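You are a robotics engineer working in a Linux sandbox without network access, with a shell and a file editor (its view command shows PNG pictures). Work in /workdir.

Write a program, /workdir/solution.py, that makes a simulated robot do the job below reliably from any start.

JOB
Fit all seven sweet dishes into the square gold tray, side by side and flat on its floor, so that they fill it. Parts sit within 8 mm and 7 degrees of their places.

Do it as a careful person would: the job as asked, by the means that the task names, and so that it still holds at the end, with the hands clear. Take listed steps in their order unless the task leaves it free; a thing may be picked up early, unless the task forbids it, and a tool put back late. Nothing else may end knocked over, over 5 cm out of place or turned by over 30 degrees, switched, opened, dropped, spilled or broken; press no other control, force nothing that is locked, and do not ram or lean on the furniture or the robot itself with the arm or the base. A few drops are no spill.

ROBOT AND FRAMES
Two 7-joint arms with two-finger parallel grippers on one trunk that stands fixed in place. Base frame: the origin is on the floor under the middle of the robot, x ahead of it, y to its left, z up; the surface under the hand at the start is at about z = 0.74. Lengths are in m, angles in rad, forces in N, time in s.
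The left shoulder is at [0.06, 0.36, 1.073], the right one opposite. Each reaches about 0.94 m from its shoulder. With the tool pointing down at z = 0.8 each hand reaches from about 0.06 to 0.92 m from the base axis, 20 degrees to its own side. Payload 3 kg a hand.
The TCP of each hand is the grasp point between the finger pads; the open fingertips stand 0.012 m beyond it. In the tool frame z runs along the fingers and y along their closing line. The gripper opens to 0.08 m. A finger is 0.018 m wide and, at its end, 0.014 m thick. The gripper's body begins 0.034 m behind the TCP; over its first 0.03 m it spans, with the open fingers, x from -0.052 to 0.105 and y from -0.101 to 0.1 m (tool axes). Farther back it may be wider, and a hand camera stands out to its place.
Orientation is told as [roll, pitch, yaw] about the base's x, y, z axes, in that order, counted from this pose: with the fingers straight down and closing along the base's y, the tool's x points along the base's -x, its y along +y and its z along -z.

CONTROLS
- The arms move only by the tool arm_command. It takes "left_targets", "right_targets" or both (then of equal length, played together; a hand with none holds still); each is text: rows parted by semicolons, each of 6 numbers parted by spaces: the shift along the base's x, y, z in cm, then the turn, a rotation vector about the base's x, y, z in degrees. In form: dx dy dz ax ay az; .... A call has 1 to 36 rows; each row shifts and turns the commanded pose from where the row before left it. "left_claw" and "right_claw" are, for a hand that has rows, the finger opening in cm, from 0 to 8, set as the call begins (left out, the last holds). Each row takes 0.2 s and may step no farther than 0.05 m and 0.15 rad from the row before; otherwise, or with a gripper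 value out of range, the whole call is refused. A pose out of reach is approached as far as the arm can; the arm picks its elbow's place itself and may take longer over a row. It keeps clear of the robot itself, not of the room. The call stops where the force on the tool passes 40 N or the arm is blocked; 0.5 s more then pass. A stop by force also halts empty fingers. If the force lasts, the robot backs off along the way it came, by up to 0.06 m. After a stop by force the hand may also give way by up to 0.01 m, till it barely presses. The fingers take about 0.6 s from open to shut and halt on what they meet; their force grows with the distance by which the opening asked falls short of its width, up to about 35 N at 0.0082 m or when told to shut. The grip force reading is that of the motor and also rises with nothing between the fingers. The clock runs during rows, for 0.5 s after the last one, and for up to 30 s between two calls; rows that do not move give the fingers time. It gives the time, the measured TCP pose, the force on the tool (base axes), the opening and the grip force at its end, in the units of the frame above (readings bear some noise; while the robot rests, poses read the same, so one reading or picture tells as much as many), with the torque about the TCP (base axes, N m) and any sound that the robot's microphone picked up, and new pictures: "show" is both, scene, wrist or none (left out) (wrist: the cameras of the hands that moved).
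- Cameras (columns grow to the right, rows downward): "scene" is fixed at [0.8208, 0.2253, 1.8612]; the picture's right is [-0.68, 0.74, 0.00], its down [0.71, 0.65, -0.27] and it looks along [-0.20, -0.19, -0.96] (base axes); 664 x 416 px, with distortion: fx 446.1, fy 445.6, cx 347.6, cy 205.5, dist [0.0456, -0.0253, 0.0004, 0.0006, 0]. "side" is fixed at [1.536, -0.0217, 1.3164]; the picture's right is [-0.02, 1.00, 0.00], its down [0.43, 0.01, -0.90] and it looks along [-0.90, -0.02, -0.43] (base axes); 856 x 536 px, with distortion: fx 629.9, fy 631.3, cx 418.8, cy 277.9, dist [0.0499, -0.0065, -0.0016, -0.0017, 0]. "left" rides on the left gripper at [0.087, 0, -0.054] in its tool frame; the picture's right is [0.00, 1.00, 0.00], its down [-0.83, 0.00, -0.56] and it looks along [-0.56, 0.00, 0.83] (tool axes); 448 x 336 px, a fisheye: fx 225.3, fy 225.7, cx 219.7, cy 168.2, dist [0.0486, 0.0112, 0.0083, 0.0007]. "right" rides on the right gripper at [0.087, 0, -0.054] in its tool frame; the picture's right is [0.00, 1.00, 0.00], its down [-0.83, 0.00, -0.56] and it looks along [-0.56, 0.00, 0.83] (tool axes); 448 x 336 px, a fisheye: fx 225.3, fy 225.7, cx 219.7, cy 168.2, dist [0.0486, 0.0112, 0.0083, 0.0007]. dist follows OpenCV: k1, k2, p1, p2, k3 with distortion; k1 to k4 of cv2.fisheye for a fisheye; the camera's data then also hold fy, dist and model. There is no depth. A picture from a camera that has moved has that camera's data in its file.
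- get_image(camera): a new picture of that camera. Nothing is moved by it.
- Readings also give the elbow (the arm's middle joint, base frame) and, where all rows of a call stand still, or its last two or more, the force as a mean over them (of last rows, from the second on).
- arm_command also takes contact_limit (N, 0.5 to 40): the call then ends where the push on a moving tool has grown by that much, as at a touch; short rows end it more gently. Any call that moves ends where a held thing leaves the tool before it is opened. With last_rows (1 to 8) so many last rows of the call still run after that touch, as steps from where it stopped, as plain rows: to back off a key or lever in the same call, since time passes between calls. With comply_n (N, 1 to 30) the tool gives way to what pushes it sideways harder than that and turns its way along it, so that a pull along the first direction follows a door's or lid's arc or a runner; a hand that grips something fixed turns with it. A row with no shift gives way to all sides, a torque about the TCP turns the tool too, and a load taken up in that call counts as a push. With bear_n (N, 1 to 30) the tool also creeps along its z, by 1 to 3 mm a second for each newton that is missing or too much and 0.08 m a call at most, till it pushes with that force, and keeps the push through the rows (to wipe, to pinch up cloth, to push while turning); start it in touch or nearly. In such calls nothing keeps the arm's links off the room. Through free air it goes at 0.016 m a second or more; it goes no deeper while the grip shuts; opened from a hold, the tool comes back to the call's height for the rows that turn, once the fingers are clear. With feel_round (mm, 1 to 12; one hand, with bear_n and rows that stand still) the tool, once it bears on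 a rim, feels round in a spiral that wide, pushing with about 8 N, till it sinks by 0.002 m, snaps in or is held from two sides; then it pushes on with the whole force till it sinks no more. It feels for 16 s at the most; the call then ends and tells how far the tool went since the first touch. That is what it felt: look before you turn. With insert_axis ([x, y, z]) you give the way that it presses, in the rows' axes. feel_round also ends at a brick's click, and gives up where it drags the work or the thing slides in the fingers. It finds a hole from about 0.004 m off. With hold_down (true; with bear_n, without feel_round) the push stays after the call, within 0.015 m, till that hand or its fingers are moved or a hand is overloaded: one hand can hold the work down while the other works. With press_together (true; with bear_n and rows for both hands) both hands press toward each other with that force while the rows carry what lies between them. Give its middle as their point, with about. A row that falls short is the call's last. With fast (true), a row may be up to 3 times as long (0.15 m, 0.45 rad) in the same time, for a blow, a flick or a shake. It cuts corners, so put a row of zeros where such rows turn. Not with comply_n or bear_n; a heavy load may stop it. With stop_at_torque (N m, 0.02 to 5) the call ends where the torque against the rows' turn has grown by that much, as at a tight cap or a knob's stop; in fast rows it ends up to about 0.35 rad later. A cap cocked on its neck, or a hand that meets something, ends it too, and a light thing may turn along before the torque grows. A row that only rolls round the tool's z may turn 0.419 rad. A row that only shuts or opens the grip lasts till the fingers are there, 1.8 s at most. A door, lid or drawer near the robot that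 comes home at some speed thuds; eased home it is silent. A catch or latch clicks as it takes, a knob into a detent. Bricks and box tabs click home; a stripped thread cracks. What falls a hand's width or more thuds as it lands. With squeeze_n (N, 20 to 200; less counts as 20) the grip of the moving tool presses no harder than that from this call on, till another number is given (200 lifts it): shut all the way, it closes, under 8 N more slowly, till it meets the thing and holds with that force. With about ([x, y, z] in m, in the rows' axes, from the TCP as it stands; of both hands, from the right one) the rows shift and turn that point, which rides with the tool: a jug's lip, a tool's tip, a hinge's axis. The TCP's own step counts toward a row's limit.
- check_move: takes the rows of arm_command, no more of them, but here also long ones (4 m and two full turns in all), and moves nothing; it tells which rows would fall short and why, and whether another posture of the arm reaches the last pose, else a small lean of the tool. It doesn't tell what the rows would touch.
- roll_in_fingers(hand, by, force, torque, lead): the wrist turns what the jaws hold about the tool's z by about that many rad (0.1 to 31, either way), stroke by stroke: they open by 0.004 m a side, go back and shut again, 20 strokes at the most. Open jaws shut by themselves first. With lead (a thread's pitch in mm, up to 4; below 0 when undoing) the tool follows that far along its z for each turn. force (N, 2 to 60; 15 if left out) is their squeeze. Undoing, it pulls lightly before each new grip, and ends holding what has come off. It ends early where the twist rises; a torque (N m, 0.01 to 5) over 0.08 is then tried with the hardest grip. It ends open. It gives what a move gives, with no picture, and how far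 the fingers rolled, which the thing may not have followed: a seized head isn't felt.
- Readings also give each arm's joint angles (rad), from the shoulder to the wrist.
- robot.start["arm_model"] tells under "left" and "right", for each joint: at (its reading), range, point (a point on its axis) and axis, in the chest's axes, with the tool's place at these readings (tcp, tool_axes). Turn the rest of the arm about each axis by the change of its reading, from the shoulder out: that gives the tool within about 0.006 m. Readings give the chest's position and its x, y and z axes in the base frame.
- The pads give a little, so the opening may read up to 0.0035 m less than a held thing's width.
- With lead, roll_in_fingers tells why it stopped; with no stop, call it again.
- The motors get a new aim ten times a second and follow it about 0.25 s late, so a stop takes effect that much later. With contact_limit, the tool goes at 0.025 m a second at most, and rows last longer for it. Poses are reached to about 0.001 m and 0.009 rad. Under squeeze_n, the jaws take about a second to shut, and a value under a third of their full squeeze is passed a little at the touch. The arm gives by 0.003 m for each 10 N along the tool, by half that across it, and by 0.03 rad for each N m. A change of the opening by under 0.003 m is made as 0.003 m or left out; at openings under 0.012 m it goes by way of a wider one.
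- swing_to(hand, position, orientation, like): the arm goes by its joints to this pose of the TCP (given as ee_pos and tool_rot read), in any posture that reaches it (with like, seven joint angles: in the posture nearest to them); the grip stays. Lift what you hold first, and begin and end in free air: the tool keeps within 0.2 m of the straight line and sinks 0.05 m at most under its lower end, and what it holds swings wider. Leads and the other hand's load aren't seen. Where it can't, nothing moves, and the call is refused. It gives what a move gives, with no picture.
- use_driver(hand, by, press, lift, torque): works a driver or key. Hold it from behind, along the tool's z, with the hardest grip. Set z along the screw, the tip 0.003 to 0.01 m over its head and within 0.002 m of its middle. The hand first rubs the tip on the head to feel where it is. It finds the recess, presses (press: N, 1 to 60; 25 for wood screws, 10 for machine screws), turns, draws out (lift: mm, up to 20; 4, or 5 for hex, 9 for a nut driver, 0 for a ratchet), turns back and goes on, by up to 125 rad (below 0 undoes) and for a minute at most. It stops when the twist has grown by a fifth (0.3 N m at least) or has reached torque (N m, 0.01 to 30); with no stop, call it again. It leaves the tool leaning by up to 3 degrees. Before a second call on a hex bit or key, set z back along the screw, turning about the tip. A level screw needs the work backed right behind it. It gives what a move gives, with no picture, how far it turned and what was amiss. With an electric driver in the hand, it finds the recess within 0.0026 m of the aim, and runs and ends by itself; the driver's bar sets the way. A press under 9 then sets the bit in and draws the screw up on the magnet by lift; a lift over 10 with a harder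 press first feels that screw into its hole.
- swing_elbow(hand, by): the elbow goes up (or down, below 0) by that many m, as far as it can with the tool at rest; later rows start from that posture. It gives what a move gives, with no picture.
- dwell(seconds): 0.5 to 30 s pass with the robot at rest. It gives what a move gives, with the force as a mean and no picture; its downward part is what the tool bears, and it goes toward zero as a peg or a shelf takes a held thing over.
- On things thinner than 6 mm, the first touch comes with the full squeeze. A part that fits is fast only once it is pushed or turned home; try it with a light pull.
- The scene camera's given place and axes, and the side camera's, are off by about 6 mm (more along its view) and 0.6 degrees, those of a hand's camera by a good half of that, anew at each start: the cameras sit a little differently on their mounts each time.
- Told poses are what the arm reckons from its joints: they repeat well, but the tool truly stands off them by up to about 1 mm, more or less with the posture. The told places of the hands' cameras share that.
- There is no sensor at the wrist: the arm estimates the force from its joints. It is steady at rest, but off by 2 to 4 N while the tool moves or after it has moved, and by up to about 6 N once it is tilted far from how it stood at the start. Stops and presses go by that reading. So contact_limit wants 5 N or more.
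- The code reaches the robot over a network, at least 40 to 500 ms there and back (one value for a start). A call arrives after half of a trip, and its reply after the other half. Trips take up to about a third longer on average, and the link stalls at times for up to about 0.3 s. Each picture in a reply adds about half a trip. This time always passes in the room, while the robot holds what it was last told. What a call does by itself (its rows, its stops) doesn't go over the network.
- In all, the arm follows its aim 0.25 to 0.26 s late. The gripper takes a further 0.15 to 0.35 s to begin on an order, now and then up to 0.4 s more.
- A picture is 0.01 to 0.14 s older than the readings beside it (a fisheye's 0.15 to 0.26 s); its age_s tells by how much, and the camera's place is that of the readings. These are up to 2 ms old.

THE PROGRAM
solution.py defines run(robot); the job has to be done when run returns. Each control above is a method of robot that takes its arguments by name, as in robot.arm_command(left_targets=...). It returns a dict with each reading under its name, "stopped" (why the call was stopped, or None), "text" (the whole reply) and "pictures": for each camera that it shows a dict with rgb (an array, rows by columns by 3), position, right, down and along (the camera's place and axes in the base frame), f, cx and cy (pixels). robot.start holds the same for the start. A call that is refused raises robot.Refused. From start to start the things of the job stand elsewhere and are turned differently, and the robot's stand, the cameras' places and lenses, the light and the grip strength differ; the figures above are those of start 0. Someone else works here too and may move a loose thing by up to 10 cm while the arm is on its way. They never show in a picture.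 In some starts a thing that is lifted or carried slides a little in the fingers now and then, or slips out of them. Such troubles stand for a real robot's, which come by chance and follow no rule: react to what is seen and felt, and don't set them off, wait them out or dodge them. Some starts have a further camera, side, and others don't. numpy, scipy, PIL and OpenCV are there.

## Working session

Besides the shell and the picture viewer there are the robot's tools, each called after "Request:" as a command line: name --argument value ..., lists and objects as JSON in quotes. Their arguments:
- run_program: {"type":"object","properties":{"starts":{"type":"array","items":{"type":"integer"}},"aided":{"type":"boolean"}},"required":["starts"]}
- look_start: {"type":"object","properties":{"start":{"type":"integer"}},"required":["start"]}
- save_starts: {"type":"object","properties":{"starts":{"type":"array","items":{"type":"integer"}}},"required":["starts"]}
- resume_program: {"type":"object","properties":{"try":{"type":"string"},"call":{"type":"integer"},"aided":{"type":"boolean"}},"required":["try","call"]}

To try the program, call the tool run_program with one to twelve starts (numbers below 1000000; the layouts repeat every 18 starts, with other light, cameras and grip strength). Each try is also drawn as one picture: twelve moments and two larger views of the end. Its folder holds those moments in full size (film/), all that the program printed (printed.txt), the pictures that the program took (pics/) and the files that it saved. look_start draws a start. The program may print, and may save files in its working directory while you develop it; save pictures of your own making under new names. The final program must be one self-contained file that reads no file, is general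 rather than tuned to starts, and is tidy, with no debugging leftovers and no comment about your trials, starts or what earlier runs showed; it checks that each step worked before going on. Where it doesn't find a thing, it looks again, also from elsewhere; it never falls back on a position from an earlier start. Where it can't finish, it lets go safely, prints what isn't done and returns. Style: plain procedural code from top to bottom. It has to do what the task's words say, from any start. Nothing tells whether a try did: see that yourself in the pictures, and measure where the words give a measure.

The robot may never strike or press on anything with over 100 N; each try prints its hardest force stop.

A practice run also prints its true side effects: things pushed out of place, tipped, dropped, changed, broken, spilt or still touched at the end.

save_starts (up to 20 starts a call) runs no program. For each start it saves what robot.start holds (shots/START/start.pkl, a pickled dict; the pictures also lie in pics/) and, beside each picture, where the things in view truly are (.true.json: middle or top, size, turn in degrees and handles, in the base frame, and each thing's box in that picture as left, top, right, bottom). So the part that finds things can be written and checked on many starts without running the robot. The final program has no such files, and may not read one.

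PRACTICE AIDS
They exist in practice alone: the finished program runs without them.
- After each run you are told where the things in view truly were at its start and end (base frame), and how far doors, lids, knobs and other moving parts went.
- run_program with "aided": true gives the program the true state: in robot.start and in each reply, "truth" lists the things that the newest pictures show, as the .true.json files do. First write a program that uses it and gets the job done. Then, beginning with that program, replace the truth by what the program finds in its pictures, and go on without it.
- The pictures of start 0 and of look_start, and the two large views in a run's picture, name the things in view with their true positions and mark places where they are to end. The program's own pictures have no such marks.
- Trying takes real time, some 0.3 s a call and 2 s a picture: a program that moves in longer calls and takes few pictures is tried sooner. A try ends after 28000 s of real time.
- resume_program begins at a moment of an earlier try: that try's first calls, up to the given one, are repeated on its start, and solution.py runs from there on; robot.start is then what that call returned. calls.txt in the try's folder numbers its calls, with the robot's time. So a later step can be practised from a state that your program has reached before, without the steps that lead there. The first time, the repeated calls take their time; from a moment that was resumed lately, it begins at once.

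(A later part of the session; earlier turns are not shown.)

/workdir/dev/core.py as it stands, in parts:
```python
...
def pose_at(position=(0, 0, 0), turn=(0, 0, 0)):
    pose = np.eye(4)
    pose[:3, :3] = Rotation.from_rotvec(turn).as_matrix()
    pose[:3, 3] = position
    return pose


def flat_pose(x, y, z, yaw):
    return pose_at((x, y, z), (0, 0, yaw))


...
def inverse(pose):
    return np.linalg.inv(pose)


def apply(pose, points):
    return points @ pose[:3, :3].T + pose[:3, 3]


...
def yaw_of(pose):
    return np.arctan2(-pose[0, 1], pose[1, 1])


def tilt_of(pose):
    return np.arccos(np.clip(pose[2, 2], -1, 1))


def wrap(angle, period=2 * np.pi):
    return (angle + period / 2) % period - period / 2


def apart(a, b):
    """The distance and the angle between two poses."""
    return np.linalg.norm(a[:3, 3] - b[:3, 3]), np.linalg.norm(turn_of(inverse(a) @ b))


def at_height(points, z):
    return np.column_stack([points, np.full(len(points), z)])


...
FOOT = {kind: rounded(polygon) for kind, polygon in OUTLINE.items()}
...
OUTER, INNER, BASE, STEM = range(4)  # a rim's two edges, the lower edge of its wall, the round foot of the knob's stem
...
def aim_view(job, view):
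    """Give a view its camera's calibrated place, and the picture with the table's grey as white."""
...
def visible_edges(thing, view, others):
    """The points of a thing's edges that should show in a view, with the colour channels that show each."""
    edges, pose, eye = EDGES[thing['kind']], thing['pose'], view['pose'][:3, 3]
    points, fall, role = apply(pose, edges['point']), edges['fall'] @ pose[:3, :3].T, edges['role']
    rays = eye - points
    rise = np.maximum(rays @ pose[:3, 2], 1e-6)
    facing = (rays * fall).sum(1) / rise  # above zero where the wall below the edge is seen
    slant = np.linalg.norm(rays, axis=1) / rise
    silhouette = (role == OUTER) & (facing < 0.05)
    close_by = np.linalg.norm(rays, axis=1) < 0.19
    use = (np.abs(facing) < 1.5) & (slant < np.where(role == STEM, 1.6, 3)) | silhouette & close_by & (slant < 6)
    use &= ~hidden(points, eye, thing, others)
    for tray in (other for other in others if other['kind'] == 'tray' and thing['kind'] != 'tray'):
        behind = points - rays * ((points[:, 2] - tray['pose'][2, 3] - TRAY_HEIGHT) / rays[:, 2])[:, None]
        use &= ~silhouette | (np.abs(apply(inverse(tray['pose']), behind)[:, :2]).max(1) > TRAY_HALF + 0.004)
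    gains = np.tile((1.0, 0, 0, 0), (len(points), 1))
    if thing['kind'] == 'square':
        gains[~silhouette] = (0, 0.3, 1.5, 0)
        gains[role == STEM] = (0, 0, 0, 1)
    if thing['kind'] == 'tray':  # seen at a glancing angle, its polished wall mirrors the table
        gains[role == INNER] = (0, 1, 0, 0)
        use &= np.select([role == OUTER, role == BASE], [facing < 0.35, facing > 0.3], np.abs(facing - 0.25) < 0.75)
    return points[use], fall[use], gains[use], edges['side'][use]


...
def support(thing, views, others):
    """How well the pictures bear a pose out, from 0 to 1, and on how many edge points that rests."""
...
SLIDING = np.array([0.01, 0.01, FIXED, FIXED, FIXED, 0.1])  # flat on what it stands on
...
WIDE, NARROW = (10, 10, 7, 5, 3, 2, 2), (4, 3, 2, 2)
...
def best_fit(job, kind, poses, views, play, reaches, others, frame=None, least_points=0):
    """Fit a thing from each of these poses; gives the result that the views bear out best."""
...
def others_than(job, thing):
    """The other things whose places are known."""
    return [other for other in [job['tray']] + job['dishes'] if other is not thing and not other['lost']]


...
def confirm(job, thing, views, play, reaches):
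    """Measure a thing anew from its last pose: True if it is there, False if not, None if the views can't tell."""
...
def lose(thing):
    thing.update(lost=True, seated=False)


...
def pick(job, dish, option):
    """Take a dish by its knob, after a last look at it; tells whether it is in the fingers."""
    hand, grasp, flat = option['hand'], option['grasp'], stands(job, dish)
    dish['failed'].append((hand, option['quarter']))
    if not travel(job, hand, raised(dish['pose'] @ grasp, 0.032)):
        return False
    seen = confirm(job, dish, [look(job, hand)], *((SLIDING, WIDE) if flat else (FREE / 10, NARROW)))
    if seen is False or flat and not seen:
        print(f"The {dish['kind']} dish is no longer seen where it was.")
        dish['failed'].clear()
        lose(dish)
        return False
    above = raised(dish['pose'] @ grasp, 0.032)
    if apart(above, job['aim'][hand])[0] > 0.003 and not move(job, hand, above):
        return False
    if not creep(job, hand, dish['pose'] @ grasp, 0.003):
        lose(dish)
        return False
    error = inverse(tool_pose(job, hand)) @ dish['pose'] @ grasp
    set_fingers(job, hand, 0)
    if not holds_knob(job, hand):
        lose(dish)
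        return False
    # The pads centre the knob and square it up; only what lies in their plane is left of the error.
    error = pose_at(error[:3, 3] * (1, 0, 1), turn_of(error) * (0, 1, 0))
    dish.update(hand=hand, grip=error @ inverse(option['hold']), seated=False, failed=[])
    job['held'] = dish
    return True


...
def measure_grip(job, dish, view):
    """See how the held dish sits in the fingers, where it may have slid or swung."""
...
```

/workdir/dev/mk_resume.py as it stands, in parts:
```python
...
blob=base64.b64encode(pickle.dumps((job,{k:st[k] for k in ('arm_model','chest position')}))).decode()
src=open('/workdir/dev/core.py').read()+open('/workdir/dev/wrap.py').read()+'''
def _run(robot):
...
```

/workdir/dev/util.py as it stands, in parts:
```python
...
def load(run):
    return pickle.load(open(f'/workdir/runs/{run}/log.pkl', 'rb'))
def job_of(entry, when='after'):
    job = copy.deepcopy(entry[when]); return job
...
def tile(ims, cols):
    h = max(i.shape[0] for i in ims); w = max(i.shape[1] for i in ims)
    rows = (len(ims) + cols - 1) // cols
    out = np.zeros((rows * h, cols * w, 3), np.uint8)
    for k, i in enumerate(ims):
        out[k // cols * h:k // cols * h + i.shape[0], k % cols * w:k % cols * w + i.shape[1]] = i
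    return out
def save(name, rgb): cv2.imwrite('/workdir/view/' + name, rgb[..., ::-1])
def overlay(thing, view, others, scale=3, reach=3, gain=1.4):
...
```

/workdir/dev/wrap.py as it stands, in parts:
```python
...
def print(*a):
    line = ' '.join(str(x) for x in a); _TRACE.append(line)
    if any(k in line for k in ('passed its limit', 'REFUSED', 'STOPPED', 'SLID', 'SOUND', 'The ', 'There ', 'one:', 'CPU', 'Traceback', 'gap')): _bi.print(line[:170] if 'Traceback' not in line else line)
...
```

```bash
cd /workdir/dev; cat > mk_sq.py <<'E'
from util import *
from core import *
import glob, os
cases=[]
for p in sorted(glob.glob('/workdir/runs/*/log.pkl')):
    run=p.split('/')[-2]
    if run[:3] not in ('012','013','014','016','017','018','022'): continue
    L=load(run)
    def truth(e):
        for t in e['truth'] or []:
            if 'square' in t['name'] and t.get('tilt',0)<=1: return flat_pose(t['centre'][0],t['centre'][1],t['centre'][2]-0.027,np.radians(t['yaw']))
    first=[i for i,e in enumerate(L) if e['who']=='pick'][0]
    job0=job_of(L[first],'before')
    sq=lambda job:[d for d in job['dishes'] if d['kind']=='square'][0]
    sv=[e for e in L[:first] if e['who'] in('sweep','circle_tray')]
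    for k in range(0,len(sv),14):
        es=sv[k:k+14]; T=[truth(e) for e in es if truth(e) is not None]
        es=[e for e in es if np.linalg.norm(e['view']['told'][:2,3]-sq(job0)['pose'][:2,3])<0.36]
        if T: cases.append(('survey',run,job0,[e['view'] for e in es],sq(job0)['pose'],T[0]))
    for i,e in enumerate(L):
        if i<first or 'after' not in e: continue
        job=job_of(e,'after'); d=sq(job); T=truth(e)
        if T is None or d['lost'] or apart(d['pose'],T)[0]>0.004: continue
        near=np.linalg.norm(e['view']['tool'][:2,3]-d['pose'][:2,3])<0.02 if 'tool' in e['view'] else False
        if e['who'] in('pick','let_go') and near: cases.append((e['who'],run,job,[e['view']],d['pose'],T))
        if e['who'] in('look_while_lowering','set_in_tray') and near: cases.append(('held',run,job,[e['view']],d['pose'],T))
        if e['who']=='views_of' and i>=2 and all(x['who']=='views_of' for x in L[i-2:i]) and all(x['seated'] for x in L[i-2]['before']['dishes']) and all(x['seated'] for x in e['before']['dishes']):
            cases.append(('inspect',run,job,[x['view'] for x in L[i-2:i+1]],d['pose'],T))
pickle.dump(cases,open('sq_cases.pkl','wb'))
import collections; print(collections.Counter(c[0] for c in cases))
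E
OMP_NUM_THREADS=1 python3 mk_sq.py
cat > t_sq3.py <<'E'
import sys, pickle, types, numpy as np, cv2, warnings
from multiprocessing import Pool
warnings.simplefilter('ignore'); cv2.setNumThreads(1)
cases=pickle.load(open('/workdir/dev/sq_cases.pkl','rb'))
src=open('/workdir/dev/core.py').read()
exec(open('/workdir/dev/variants.py').read())
def mod(name):
    s=src
    for a,b in VAR[name]:
        assert a in s,(name,a); s=s.replace(a,b)
    m=types.ModuleType(name); exec(s,m.__dict__); return m
def one(k):
    who,run,job,vs,pose,T=cases[k]; C=M
    job={**job}; d=[d for d in job['dishes'] if d['kind']=='square'][0]
    for x in [job['tray']]+job['dishes']: x.setdefault('lost',False)
    views=[C.aim_view(job,dict(v)) for v in vs]; oth=C.others_than(job,d)
    rnd=np.random.default_rng(k)
    play,fr={'held':(C.IN_FINGERS,views[0].get('tool')),'inspect':(C.FREE,None)}.get(who,(C.SLIDING,None))
    st=pose@C.flat_pose(*rnd.normal(0,0.0008,2),0,rnd.normal(0,0.008)) if who!='held' else fr@C.pose_at(rnd.normal(0,0.0008,3)*(1,0,1),(0,rnd.normal(0,0.01),0))@C.inverse(fr)@pose
    b=C.best_fit(job,'square',[st],views,play,C.WIDE if who in('held','pick') else C.NARROW,oth,fr)
    err=1000*np.linalg.norm(C.apply(b['pose'],np.array([0,0,0.025]))[:2]-T[:2,3]); dz=1000*abs(b['pose'][2,3]-pose[2,3]); yaw=abs(np.degrees(C.wrap(C.yaw_of(b['pose'])-C.yaw_of(T),np.pi/2)))
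    wrong=[]
    for r,t in ((0.007,0),(0.015,0),(0.0,0.4),(0.04,0.5),(0.078,0)):
        a=rnd.integers(8)*np.pi/4
        w=C.best_fit(job,'square',[pose@C.flat_pose(r*np.cos(a),r*np.sin(a),0,t)],views,play,C.NARROW,oth,fr)
        if np.abs(C.apply(C.inverse(pose)@w['pose'],C.at_height(C.FOOT['square'],0.025))-C.at_height(C.FOOT['square'],0.025)).max()>0.005 and w['points']>=40: wrong.append(w['support'])
    return who,b['support'],err,yaw,np.degrees(C.tilt_of(b['pose'])),dz,max(wrong,default=0)
for name in sys.argv[1:]:
    M=mod(name)
    with Pool(2) as p: R=p.map(one,range(len(cases)),8)
    print(name)
    for who in ('survey','pick','held','let_go','inspect'):
        A=np.array([r[1:] for r in R if r[0]==who]); P=lambda c,q:np.percentile(A[:,c],q).round(2)
        print('  %-8s sup'%who,P(0,[0,5,50]),'err',P(1,[50,95,100]),'yaw',P(2,[95]),'tilt',P(3,[95,100]),'dz',P(4,[100]),'wrong',P(5,[50,95,100]))
E
cat > variants.py <<'E'
G="gains[~silhouette] = (0, 0.3, 1.5, 0)"
VAR={'v0':[],
'b06':[(G,"gains[~silhouette] = (0, 0.6, 1.5, 0)")],
'b10':[(G,"gains[~silhouette] = (0, 1.0, 1.0, 0)")],
'noout':[(G,G+"\n        use &= (role != OUTER) | silhouette | close_by")],
'noout2':[(G,G+"\n        use &= (role != OUTER) | silhouette")],
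}
E
time OMP_NUM_THREADS=1 python3 t_sq3.py v0 b06 b10 noout noout2
```

```text
Counter({'held': 77, 'let_go': 52, 'survey': 42, 'inspect': 29})
v0
  survey   sup [0.47 0.57 0.75] err [0.68 1.67 2.15] yaw [1.03] tilt [0. 0.] dz [0.] wrong [0.34 0.41 0.43]Traceback (most recent call last):
  File "/workdir/dev/t_sq3.py", line 34, in <module>
    print('  %-8s sup'%who,P(0,[0,5,50]),'err',P(1,[50,95,100]),'yaw',P(2,[95]),'tilt',P(3,[95,100]),'dz',P(4,[100]),'wrong',P(5,[50,95,100]))
                           ~^^^^^^^^^^^^
  File "/workdir/dev/t_sq3.py", line 33, in <lambda>
    A=np.array([r[1:] for r in R if r[0]==who]); P=lambda c,q:np.percentile(A[:,c],q).round(2)
                                                                            ~^^^^^
IndexError: too many indices for array: array is 1-dimensional, but 2 were indexed

real	0m21.107s
user	0m37.939s
sys	0m1.165s
```

```bash
cd /workdir/dev; python3 - <<'E'
s=open('mk_sq.py').read()
s=s.replace("job=job_of(e,'after'); d=sq(job); T=truth(e)\n","""job=job_of(e,'before'); d=sq(job); T=truth(e)
        if e['who'] in('look_while_lowering','set_in_tray') and job['held'] and job['held']['kind']=='square': d['pose']=e['view']['tool']@sq(e['after'])['grip']
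        if e['who']=='let_go' and not sq(e['after'])['lost']: d['pose']=sq(e['after'])['pose']
""")
open('mk_sq.py','w').write(s)
E
OMP_NUM_THREADS=1 python3 mk_sq.py; time OMP_NUM_THREADS=1 python3 t_sq3.py v0 b06 b10 noout noout2
```

```text
Counter({'held': 164, 'pick': 65, 'let_go': 52, 'survey': 42, 'inspect': 31})
v0
  survey   sup [0.48 0.59 0.75] err [0.62 1.71 2.04] yaw [1.] tilt [0. 0.] dz [0.] wrong [0.34 0.42 0.44]
  pick     sup [0.54 0.6  0.86] err [0.71 1.7  1.92] yaw [0.69] tilt [0.   2.02] dz [0.02] wrong [0.4  0.52 0.61]
  held     sup [0.61 0.85 0.93] err [1.02 2.05 2.81] yaw [0.71] tilt [0.84 3.  ] dz [0.63] wrong [0.51 0.67 0.76]
  let_go   sup [0.61 0.71 0.88] err [0.81 1.52 2.07] yaw [0.94] tilt [0. 0.] dz [0.] wrong [0.4  0.56 0.6 ]
  inspect  sup [0.5 0.6 0.8] err [0.82 1.57 1.77] yaw [0.56] tilt [1.27 1.54] dz [1.48] wrong [0.45 0.5  0.53]
b06
  survey   sup [0.55 0.56 0.79] err [0.72 1.76 1.79] yaw [0.7] tilt [0. 0.] dz [0.] wrong [0.35 0.43 0.44]
  pick     sup [0.43 0.65 0.81] err [0.74 1.71 1.98] yaw [0.57] tilt [0.   2.02] dz [0.07] wrong [0.41 0.53 0.58]
  held     sup [0.72 0.8  0.91] err [0.96 1.9  2.74] yaw [0.65] tilt [0.92 1.79] dz [1.94] wrong [0.51 0.67 0.73]
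  let_go   sup [0.71 0.73 0.9 ] err [0.87 1.65 2.14] yaw [0.98] tilt [0. 0.] dz [0.] wrong [0.42 0.6  0.63]
  inspect  sup [0.79 0.83 0.94] err [0.62 1.46 1.67] yaw [0.48] tilt [0.96 1.09] dz [2.11] wrong [0.47 0.59 0.6 ]
b10
  survey   sup [0.46 0.56 0.82] err [0.69 1.65 1.83] yaw [0.59] tilt [0. 0.] dz [0.] wrong [0.34 0.4  0.43]
  pick     sup [0.44 0.55 0.71] err [0.72 1.63 2.09] yaw [0.54] tilt [0.   2.02] dz [0.07] wrong [0.39 0.51 0.6 ]
  held     sup [0.63 0.7  0.84] err [0.92 1.8  2.65] yaw [0.67] tilt [1.65 2.73] dz [2.61] wrong [0.48 0.64 0.81]
  let_go   sup [0.56 0.59 0.77] err [0.82 1.67 2.12] yaw [1.05] tilt [0. 0.] dz [0.] wrong [0.42 0.58 0.69]
  inspect  sup [0.9  0.9  0.97] err [0.61 1.44 1.68] yaw [0.47] tilt [0.97 1.11] dz [2.11] wrong [0.45 0.62 1.  ]
noout
  survey   sup [0.57 0.64 0.86] err [0.6  1.61 1.8 ] yaw [0.75] tilt [0. 0.] dz [0.] wrong [0.35 0.44 0.45]
  pick     sup [0.54 0.6  0.86] err [0.71 1.7  1.92] yaw [0.69] tilt [0.   2.02] dz [0.02] wrong [0.4  0.52 0.61]
  held     sup [0.61 0.85 0.93] err [1.02 2.05 2.81] yaw [0.71] tilt [0.84 3.  ] dz [0.63] wrong [0.51 0.67 0.76]
  let_go   sup [0.61 0.71 0.88] err [0.81 1.52 2.07] yaw [0.94] tilt [0. 0.] dz [0.] wrong [0.4  0.56 0.6 ]
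  inspect  sup [0.5  0.59 0.8 ] err [0.75 1.47 1.83] yaw [0.5] tilt [1.93 2.51] dz [1.77] wrong [0.46 0.55 0.58]
noout2
  survey   sup [0.57 0.64 0.86] err [0.6  1.61 1.8 ] yaw [0.75] tilt [0. 0.] dz [0.] wrong [0.35 0.44 0.45]
  pick     sup [0.57 0.63 0.88] err [0.73 1.77 2.04] yaw [0.66] tilt [0.   2.02] dz [0.02] wrong [0.41 0.51 0.62]
  held     sup [0.55 0.72 0.92] err [0.89 2.   2.99] yaw [0.69] tilt [2.31 3.01] dz [0.76] wrong [0.52 0.67 0.77]
  let_go   sup [0.66 0.72 0.89] err [0.83 1.85 2.02] yaw [0.93] tilt [0. 0.] dz [0.] wrong [0.43 0.57 0.61]
  inspect  sup [0.5  0.59 0.8 ] err [0.75 1.47 1.83] yaw [0.5] tilt [1.93 2.51] dz [1.77] wrong [0.46 0.55 0.58]
real	1m59.053s
user	3m46.774s
sys	0m5.530s
```

```bash
cd /workdir/dev; cat > variants.py <<'E'
G="gains[~silhouette] = (0, 0.3, 1.5, 0)"
NO="\n        use &= (role != OUTER) | silhouette | close_by"
def mix(near,far): return "gains[~silhouette] = np.where(close_by[~silhouette, None], %s, %s)"%(near,far)
VAR={'m1':[(G,mix((0,0.3,1.5,0),(0,1,1,0)))],
'm1no':[(G,mix((0,0.3,1.5,0),(0,1,1,0))+NO)],
'm2no':[(G,mix((0,0.4,1.5,0),(0,0.8,1.5,0))+NO)],
'm2':[(G,mix((0,0.4,1.5,0),(0,0.8,1.5,0)))],
'm3no':[(G,mix((0,0.45,1.5,0),(0,0.6,1.5,0))+NO)],
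'b45no':[(G,"gains[~silhouette] = (0, 0.5, 1.5, 0)"+NO)],
}
E
time OMP_NUM_THREADS=1 python3 t_sq3.py m1 m1no m2 m2no m3no b45no
```

```text
m1
  survey   sup [0.46 0.56 0.82] err [0.69 1.65 1.83] yaw [0.59] tilt [0. 0.] dz [0.] wrong [0.34 0.4  0.43]
  pick     sup [0.54 0.6  0.86] err [0.71 1.7  1.92] yaw [0.69] tilt [0.   2.02] dz [0.02] wrong [0.4  0.52 0.61]
  held     sup [0.61 0.85 0.93] err [1.02 2.05 2.81] yaw [0.71] tilt [0.84 3.  ] dz [0.63] wrong [0.51 0.67 0.76]
  let_go   sup [0.61 0.72 0.88] err [0.81 1.52 2.07] yaw [0.94] tilt [0. 0.] dz [0.] wrong [0.4  0.56 0.6 ]
  inspect  sup [0.9  0.9  0.97] err [0.61 1.44 1.68] yaw [0.47] tilt [0.97 1.11] dz [2.11] wrong [0.45 0.62 1.  ]
m1no
  survey   sup [0.61 0.65 0.86] err [0.6  1.38 1.89] yaw [0.59] tilt [0. 0.] dz [0.] wrong [0.34 0.39 0.4 ]
  pick     sup [0.54 0.6  0.86] err [0.71 1.7  1.92] yaw [0.69] tilt [0.   2.02] dz [0.02] wrong [0.4  0.52 0.61]
  held     sup [0.61 0.85 0.93] err [1.02 2.05 2.81] yaw [0.71] tilt [0.84 3.  ] dz [0.63] wrong [0.51 0.67 0.76]
  let_go   sup [0.61 0.72 0.88] err [0.81 1.52 2.07] yaw [0.94] tilt [0. 0.] dz [0.] wrong [0.4  0.56 0.6 ]
  inspect  sup [0.9  0.92 0.97] err [0.76 1.55 1.6 ] yaw [0.44] tilt [1.49 1.71] dz [2.01] wrong [0.46 0.59 0.6 ]
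m2
  survey   sup [0.51 0.58 0.79] err [0.71 1.7  1.79] yaw [0.57] tilt [0. 0.] dz [0.] wrong [0.36 0.43 0.44]
  pick     sup [0.45 0.56 0.85] err [0.72 1.65 1.89] yaw [0.69] tilt [0.   2.02] dz [0.03] wrong [0.41 0.52 0.61]
  held     sup [0.72 0.84 0.93] err [1.01 2.02 2.83] yaw [0.67] tilt [0.83 1.82] dz [1.13] wrong [0.5  0.65 0.76]
  let_go   sup [0.64 0.75 0.9 ] err [0.82 1.54 2.11] yaw [0.94] tilt [0. 0.] dz [0.] wrong [0.42 0.57 0.63]
  inspect  sup [0.85 0.87 0.96] err [0.62 1.44 1.68] yaw [0.47] tilt [0.92 1.1 ] dz [2.1] wrong [0.46 0.59 0.6 ]
m2no
  survey   sup [0.68 0.71 0.87] err [0.62 1.4  1.85] yaw [0.59] tilt [0. 0.] dz [0.] wrong [0.36 0.43 0.45]
  pick     sup [0.45 0.56 0.85] err [0.72 1.65 1.89] yaw [0.69] tilt [0.   2.02] dz [0.03] wrong [0.41 0.52 0.61]
  held     sup [0.72 0.84 0.93] err [1.01 2.02 2.83] yaw [0.67] tilt [0.83 1.82] dz [1.13] wrong [0.5  0.65 0.76]
  let_go   sup [0.64 0.75 0.9 ] err [0.82 1.54 2.11] yaw [0.94] tilt [0. 0.] dz [0.] wrong [0.42 0.57 0.63]
  inspect  sup [0.85 0.86 0.95] err [0.72 1.53 1.6 ] yaw [0.48] tilt [1.62 1.84] dz [2.] wrong [0.49 0.6  0.62]
m3no
  survey   sup [0.69 0.7  0.87] err [0.61 1.43 1.85] yaw [0.62] tilt [0. 0.] dz [0.] wrong [0.36 0.42 0.43]
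  pick     sup [0.5  0.58 0.82] err [0.72 1.67 1.86] yaw [0.66] tilt [0.   2.02] dz [0.03] wrong [0.41 0.51 0.61]
  held     sup [0.76 0.83 0.93] err [0.97 1.97 2.79] yaw [0.63] tilt [0.87 1.88] dz [1.84] wrong [0.51 0.65 0.78]
  let_go   sup [0.69 0.74 0.9 ] err [0.83 1.56 2.1 ] yaw [0.95] tilt [0. 0.] dz [0.] wrong [0.41 0.58 0.63]
  inspect  sup [0.81 0.82 0.93] err [0.64 1.55 1.6 ] yaw [0.48] tilt [1.73 1.92] dz [2.01] wrong [0.49 0.58 0.6 ]
b45no
  survey   sup [0.64 0.69 0.86] err [0.62 1.48 1.85] yaw [0.67] tilt [0. 0.] dz [0.] wrong [0.36 0.43 0.44]
  pick     sup [0.45 0.59 0.82] err [0.75 1.63 1.84] yaw [0.62] tilt [0.   2.02] dz [0.04] wrong [0.4  0.51 0.6 ]
  held     sup [0.76 0.82 0.92] err [0.97 1.96 2.75] yaw [0.62] tilt [0.88 1.86] dz [1.92] wrong [0.51 0.66 0.78]
  let_go   sup [0.68 0.76 0.9 ] err [0.83 1.62 2.12] yaw [0.95] tilt [0. 0.] dz [0.] wrong [0.41 0.59 0.63]
  inspect  sup [0.79 0.81 0.91] err [0.61 1.53 1.72] yaw [0.47] tilt [1.76 1.91] dz [2.01] wrong [0.48 0.57 0.59]
real	1m50.828s
user	3m32.557s
sys	0m4.308s
```

```bash
cd /workdir/dev; cat > t_sq4.py <<'E'
from util import *
from core import *
import warnings; warnings.simplefilter('ignore')
cases=pickle.load(open('sq_cases.pkl','rb')); R=[]
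for who,run,job,vs,pose,T in cases:
    if who!=sys.argv[1]: continue
    d=[d for d in job['dishes'] if d['kind']=='square'][0]
    for x in [job['tray']]+job['dishes']: x.setdefault('lost',False)
    views=[aim_view(job,dict(v)) for v in vs]; oth=others_than(job,d)
    b=best_fit(job,'square',[pose],views,SLIDING,WIDE,oth)
    R.append((b['support'],run,overlay(b,views[0],oth,2,4,1.1)))
R.sort(key=lambda r:r[0]); print([(round(r[0],2),r[1]) for r in R[:10]])
save('sq.png',tile([r[2] for r in R[:8]],4))
E
OMP_NUM_THREADS=1 python3 t_sq4.py pick
```

```text
[(0.57, '017_start38'), (0.58, '013_start16'), (0.59, '013_start16'), (0.6, '013_start16'), (0.62, '013_start16'), (0.68, '016_start31'), (0.68, '013_start13'), (0.69, '017_start32'), (0.69, '013_start7'), (0.72, '013_start14')]
```

View /workdir/view/sq.png

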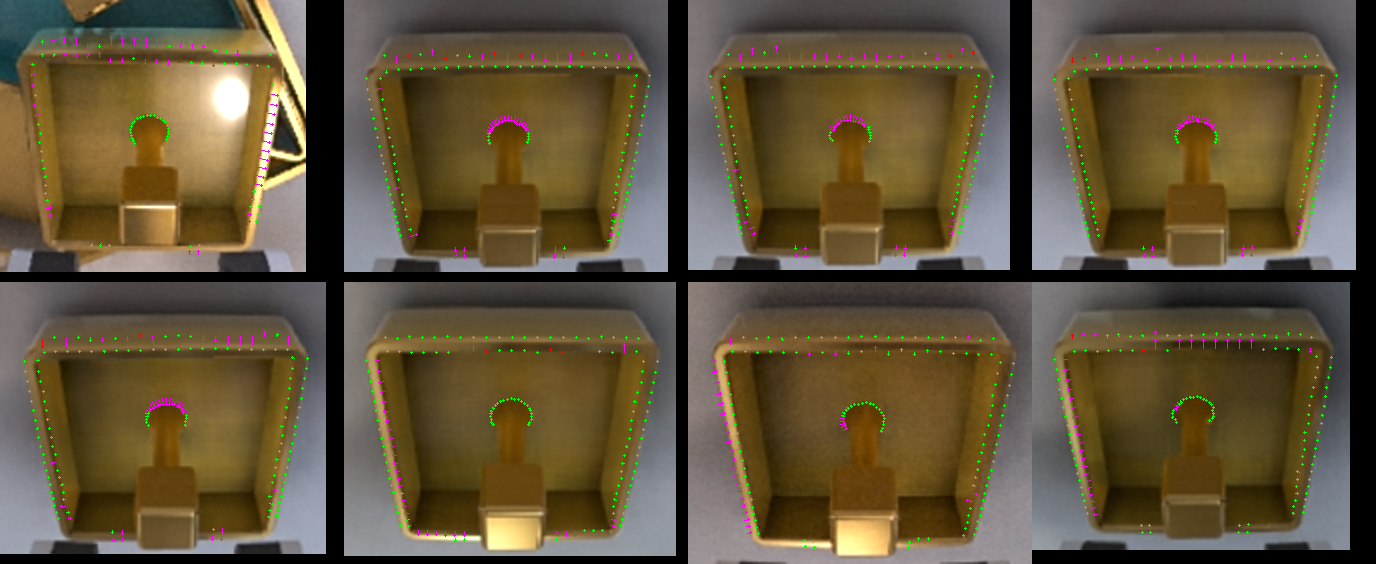

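```bash
cd /workdir/dev; cat > variants.py <<'E'
G="gains[~silhouette] = (0, 0.3, 1.5, 0)"
NO="\n        use &= (role != OUTER) | silhouette | close_by"
def mix(near,far): return "gains[~silhouette] = np.where(close_by[~silhouette, None], %s, %s)"%(near,far)
VAR={'v0':[],
'a':[(G,mix((0,0.3,1.5,0),(0,0.8,1.5,0))+NO)],
'b':[(G,mix((0,0.4,1.5,0),(0,0.8,1.5,0))+NO)],
'c':[(G,mix((0,0.5,1.5,0),(0,0.8,1.5,0))+NO)],
'd':[(G,"gains[~silhouette] = (0, 0.6, 1.5, 0)"+NO)],
}
E
cat > t_sq5.py <<'E'
import sys, pickle, types, numpy as np, cv2, warnings, copy
from multiprocessing import Pool
warnings.simplefilter('ignore'); cv2.setNumThreads(1)
cases=[c for c in pickle.load(open('/workdir/dev/sq_cases.pkl','rb')) if c[0] in('pick','let_go','held')]
src=open('/workdir/dev/core.py').read()
exec(open('/workdir/dev/variants.py').read())
def mod(name):
    s=src
    for a,b in VAR[name]:
        assert a in s,(name,a); s=s.replace(a,b)
    m=types.ModuleType(name); exec(s,m.__dict__); return m
def one(k):
    who,run,job,vs,pose,T=cases[k%len(cases)]; C=M
    job=copy.deepcopy(job); d=[d for d in job['dishes'] if d['kind']=='square'][0]
    for x in [job['tray']]+job['dishes']: x.setdefault('lost',False)
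    views=[C.aim_view(job,dict(v)) for v in vs]; oth=C.others_than(job,d)
    rnd=np.random.default_rng(k)
    if who=='held':
        d['grip']=C.pose_at(rnd.normal(0,0.0008,3)*(1,0,1),(0,rnd.normal(0,0.01),0))@C.inverse(views[0]['tool'])@pose; d['pose']=views[0]['tool']@d['grip']
        C.measure_grip(job,d,views[0]); ok=True
    else:
        d['pose']=pose@C.flat_pose(*rnd.normal(0,0.0008,2),0,rnd.normal(0,0.008))
        ok=C.confirm(job,d,views,C.SLIDING,C.WIDE if who=='pick' else C.NARROW)
    return who,run,C.support(d,views,oth)[0],1000*np.linalg.norm(C.apply(d['pose'],np.array([0,0,0.025]))[:2]-T[:2,3]),ok is True
for name in sys.argv[1:]:
    M=mod(name)
    with Pool(2) as p: R=p.map(one,range(2*len(cases)),8)
    print(name)
    for who in ('pick','held','let_go'):
        A=np.array([r[2:] for r in R if r[0]==who]); P=lambda c,q:np.percentile(A[:,c],q).round(2)
        print('  %-8s sup'%who,P(0,[0,2,5,50]),'err',P(1,[50,95,100]),'refused',[r[1] for r in R if r[0]==who and not r[4]])
E
time OMP_NUM_THREADS=1 python3 t_sq5.py v0 a b c d
```

```text
v0
  pick     sup [0.57 0.68 0.69 0.87] err [0.71 1.39 1.92] refused ['017_start38']
  held     sup [0.77 0.81 0.84 0.93] err [1.05 2.06 2.76] refused []
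  let_go   sup [0.64 0.67 0.72 0.88] err [0.79 1.77 2.04] refused []
a
  pick     sup [0.57 0.68 0.69 0.87] err [0.71 1.39 1.92] refused ['017_start38']
  held     sup [0.77 0.81 0.84 0.93] err [1.05 2.06 2.76] refused []
  let_go   sup [0.64 0.66 0.72 0.88] err [0.79 1.77 2.04] refused []
b
  pick     sup [0.53 0.67 0.69 0.86] err [0.71 1.38 1.89] refused ['017_start38']
  held     sup [0.77 0.84 0.85 0.93] err [1.01 2.05 2.76] refused []
  let_go   sup [0.67 0.69 0.75 0.9 ] err [0.82 1.8  2.08] refused []
c
  pick     sup [0.62 0.67 0.68 0.83] err [0.71 1.38 1.85] refused []
  held     sup [0.78 0.8  0.83 0.92] err [0.99 2.01 2.7 ] refused []
  let_go   sup [0.66 0.69 0.76 0.89] err [0.87 1.81 2.11] refused []
d
  pick     sup [0.46 0.65 0.67 0.81] err [0.72 1.37 1.82] refused ['017_start38', '017_start38']
  held     sup [0.76 0.78 0.8  0.91] err [0.98 1.95 2.7 ] refused []
  let_go   sup [0.65 0.7  0.75 0.89] err [0.88 1.81 2.13] refused []
real	1m51.727s
user	3m31.231s
sys	0m5.405s
```

```bash
cd /workdir; python3 - <<'E'
s=open('dev/core.py').read()
a="""    if thing['kind'] == 'square':
        gains[~silhouette] = (0, 0.3, 1.5, 0)
        gains[role == STEM] = (0, 0, 0, 1)
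"""
b="""    if thing['kind'] == 'square':  # gold on yellow: hue tells them apart from close by, brightness from afar
        gains[~silhouette] = np.where(close_by[~silhouette, None], (0, 0.4, 1.5, 0), (0, 0.8, 1.5, 0))
        gains[role == STEM] = (0, 0, 0, 1)
        use &= (role != OUTER) | silhouette | close_by
"""
assert a in s; s=s.replace(a,b)
a="""        print(f"The {dish['kind']} dish is no longer seen where it was.")
        dish['failed'].clear()
        lose(dish)
"""
b="""        print(f"The {dish['kind']} dish is {'not clearly' if seen is None else 'no longer'} seen where it was.")
        if seen is False:
            dish['failed'].clear()
        lose(dish)
"""
assert a in s; s=s.replace(a,b)
open('dev/core.py','w').write(s)
E
cat dev/core.py dev/wrap.py > solution.py; python3 -c "import solution"; cd dev; OMP_NUM_THREADS=1 python3 t_insp2.py 013 014 018 022 2>&1 | tail -32
```

```text
large 34 
  min [ 7.80e-01  4.73e+02 -3.10e+00 -5.00e-01  2.60e-01  1.00e-02] 
  med [ 9.500e-01  5.155e+02 -1.710e+00  4.600e-01  8.300e-01  1.700e-01] 
  max [ 1.00e+00  6.00e+02 -1.10e-01  2.66e+00  2.49e+00  7.20e-01]
medium 17 
  min [  0.73 359.    -3.52  -1.03   0.38   0.  ] 
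  med [ 9.70e-01  3.91e+02 -1.94e+00  1.13e+00  1.00e+00  1.60e-01] 
  max [  1.   398.    -1.33   2.65   2.4    1.28]
small 34 
  min [ 6.30e-01  2.04e+02 -2.76e+00 -4.00e-01  4.00e-02  5.00e-02] 
  med [  1.   237.    -1.5    1.21   1.29   0.29] 
  max [  1.   270.     0.73   3.27   3.89   0.71]
square 17 
  min [ 8.50e-01  2.96e+02 -7.40e-01 -1.20e-01  3.80e-01  2.00e-02] 
  med [ 9.50e-01  3.13e+02 -4.00e-02  1.78e+00  1.11e+00  2.50e-01] 
  max [  1.   317.     1.51   2.42   4.68   1.58]
slanted 17 
  min [  0.8  268.    -2.8   -0.64   0.29   0.  ] 
  med [ 1.00e+00  3.66e+02 -1.31e+00  8.70e-01  8.60e-01  1.20e-01] 
  max [ 1.00e+00  3.69e+02 -1.00e-02  2.15e+00  1.92e+00  6.80e-01]
013_start15 small [  0.63 230.    -1.35   2.1    0.48   0.41]
013_start4 square [ 9.80e-01  3.13e+02 -6.40e-01  1.75e+00  3.65e+00  1.50e-01]
018_start106 square [ 9.70e-01  3.13e+02 -1.80e-01  2.17e+00  4.68e+00  1.58e+00]
018_start106 small [ 9.90e-01  2.33e+02 -1.64e+00  3.16e+00  3.89e+00  1.40e-01]
```

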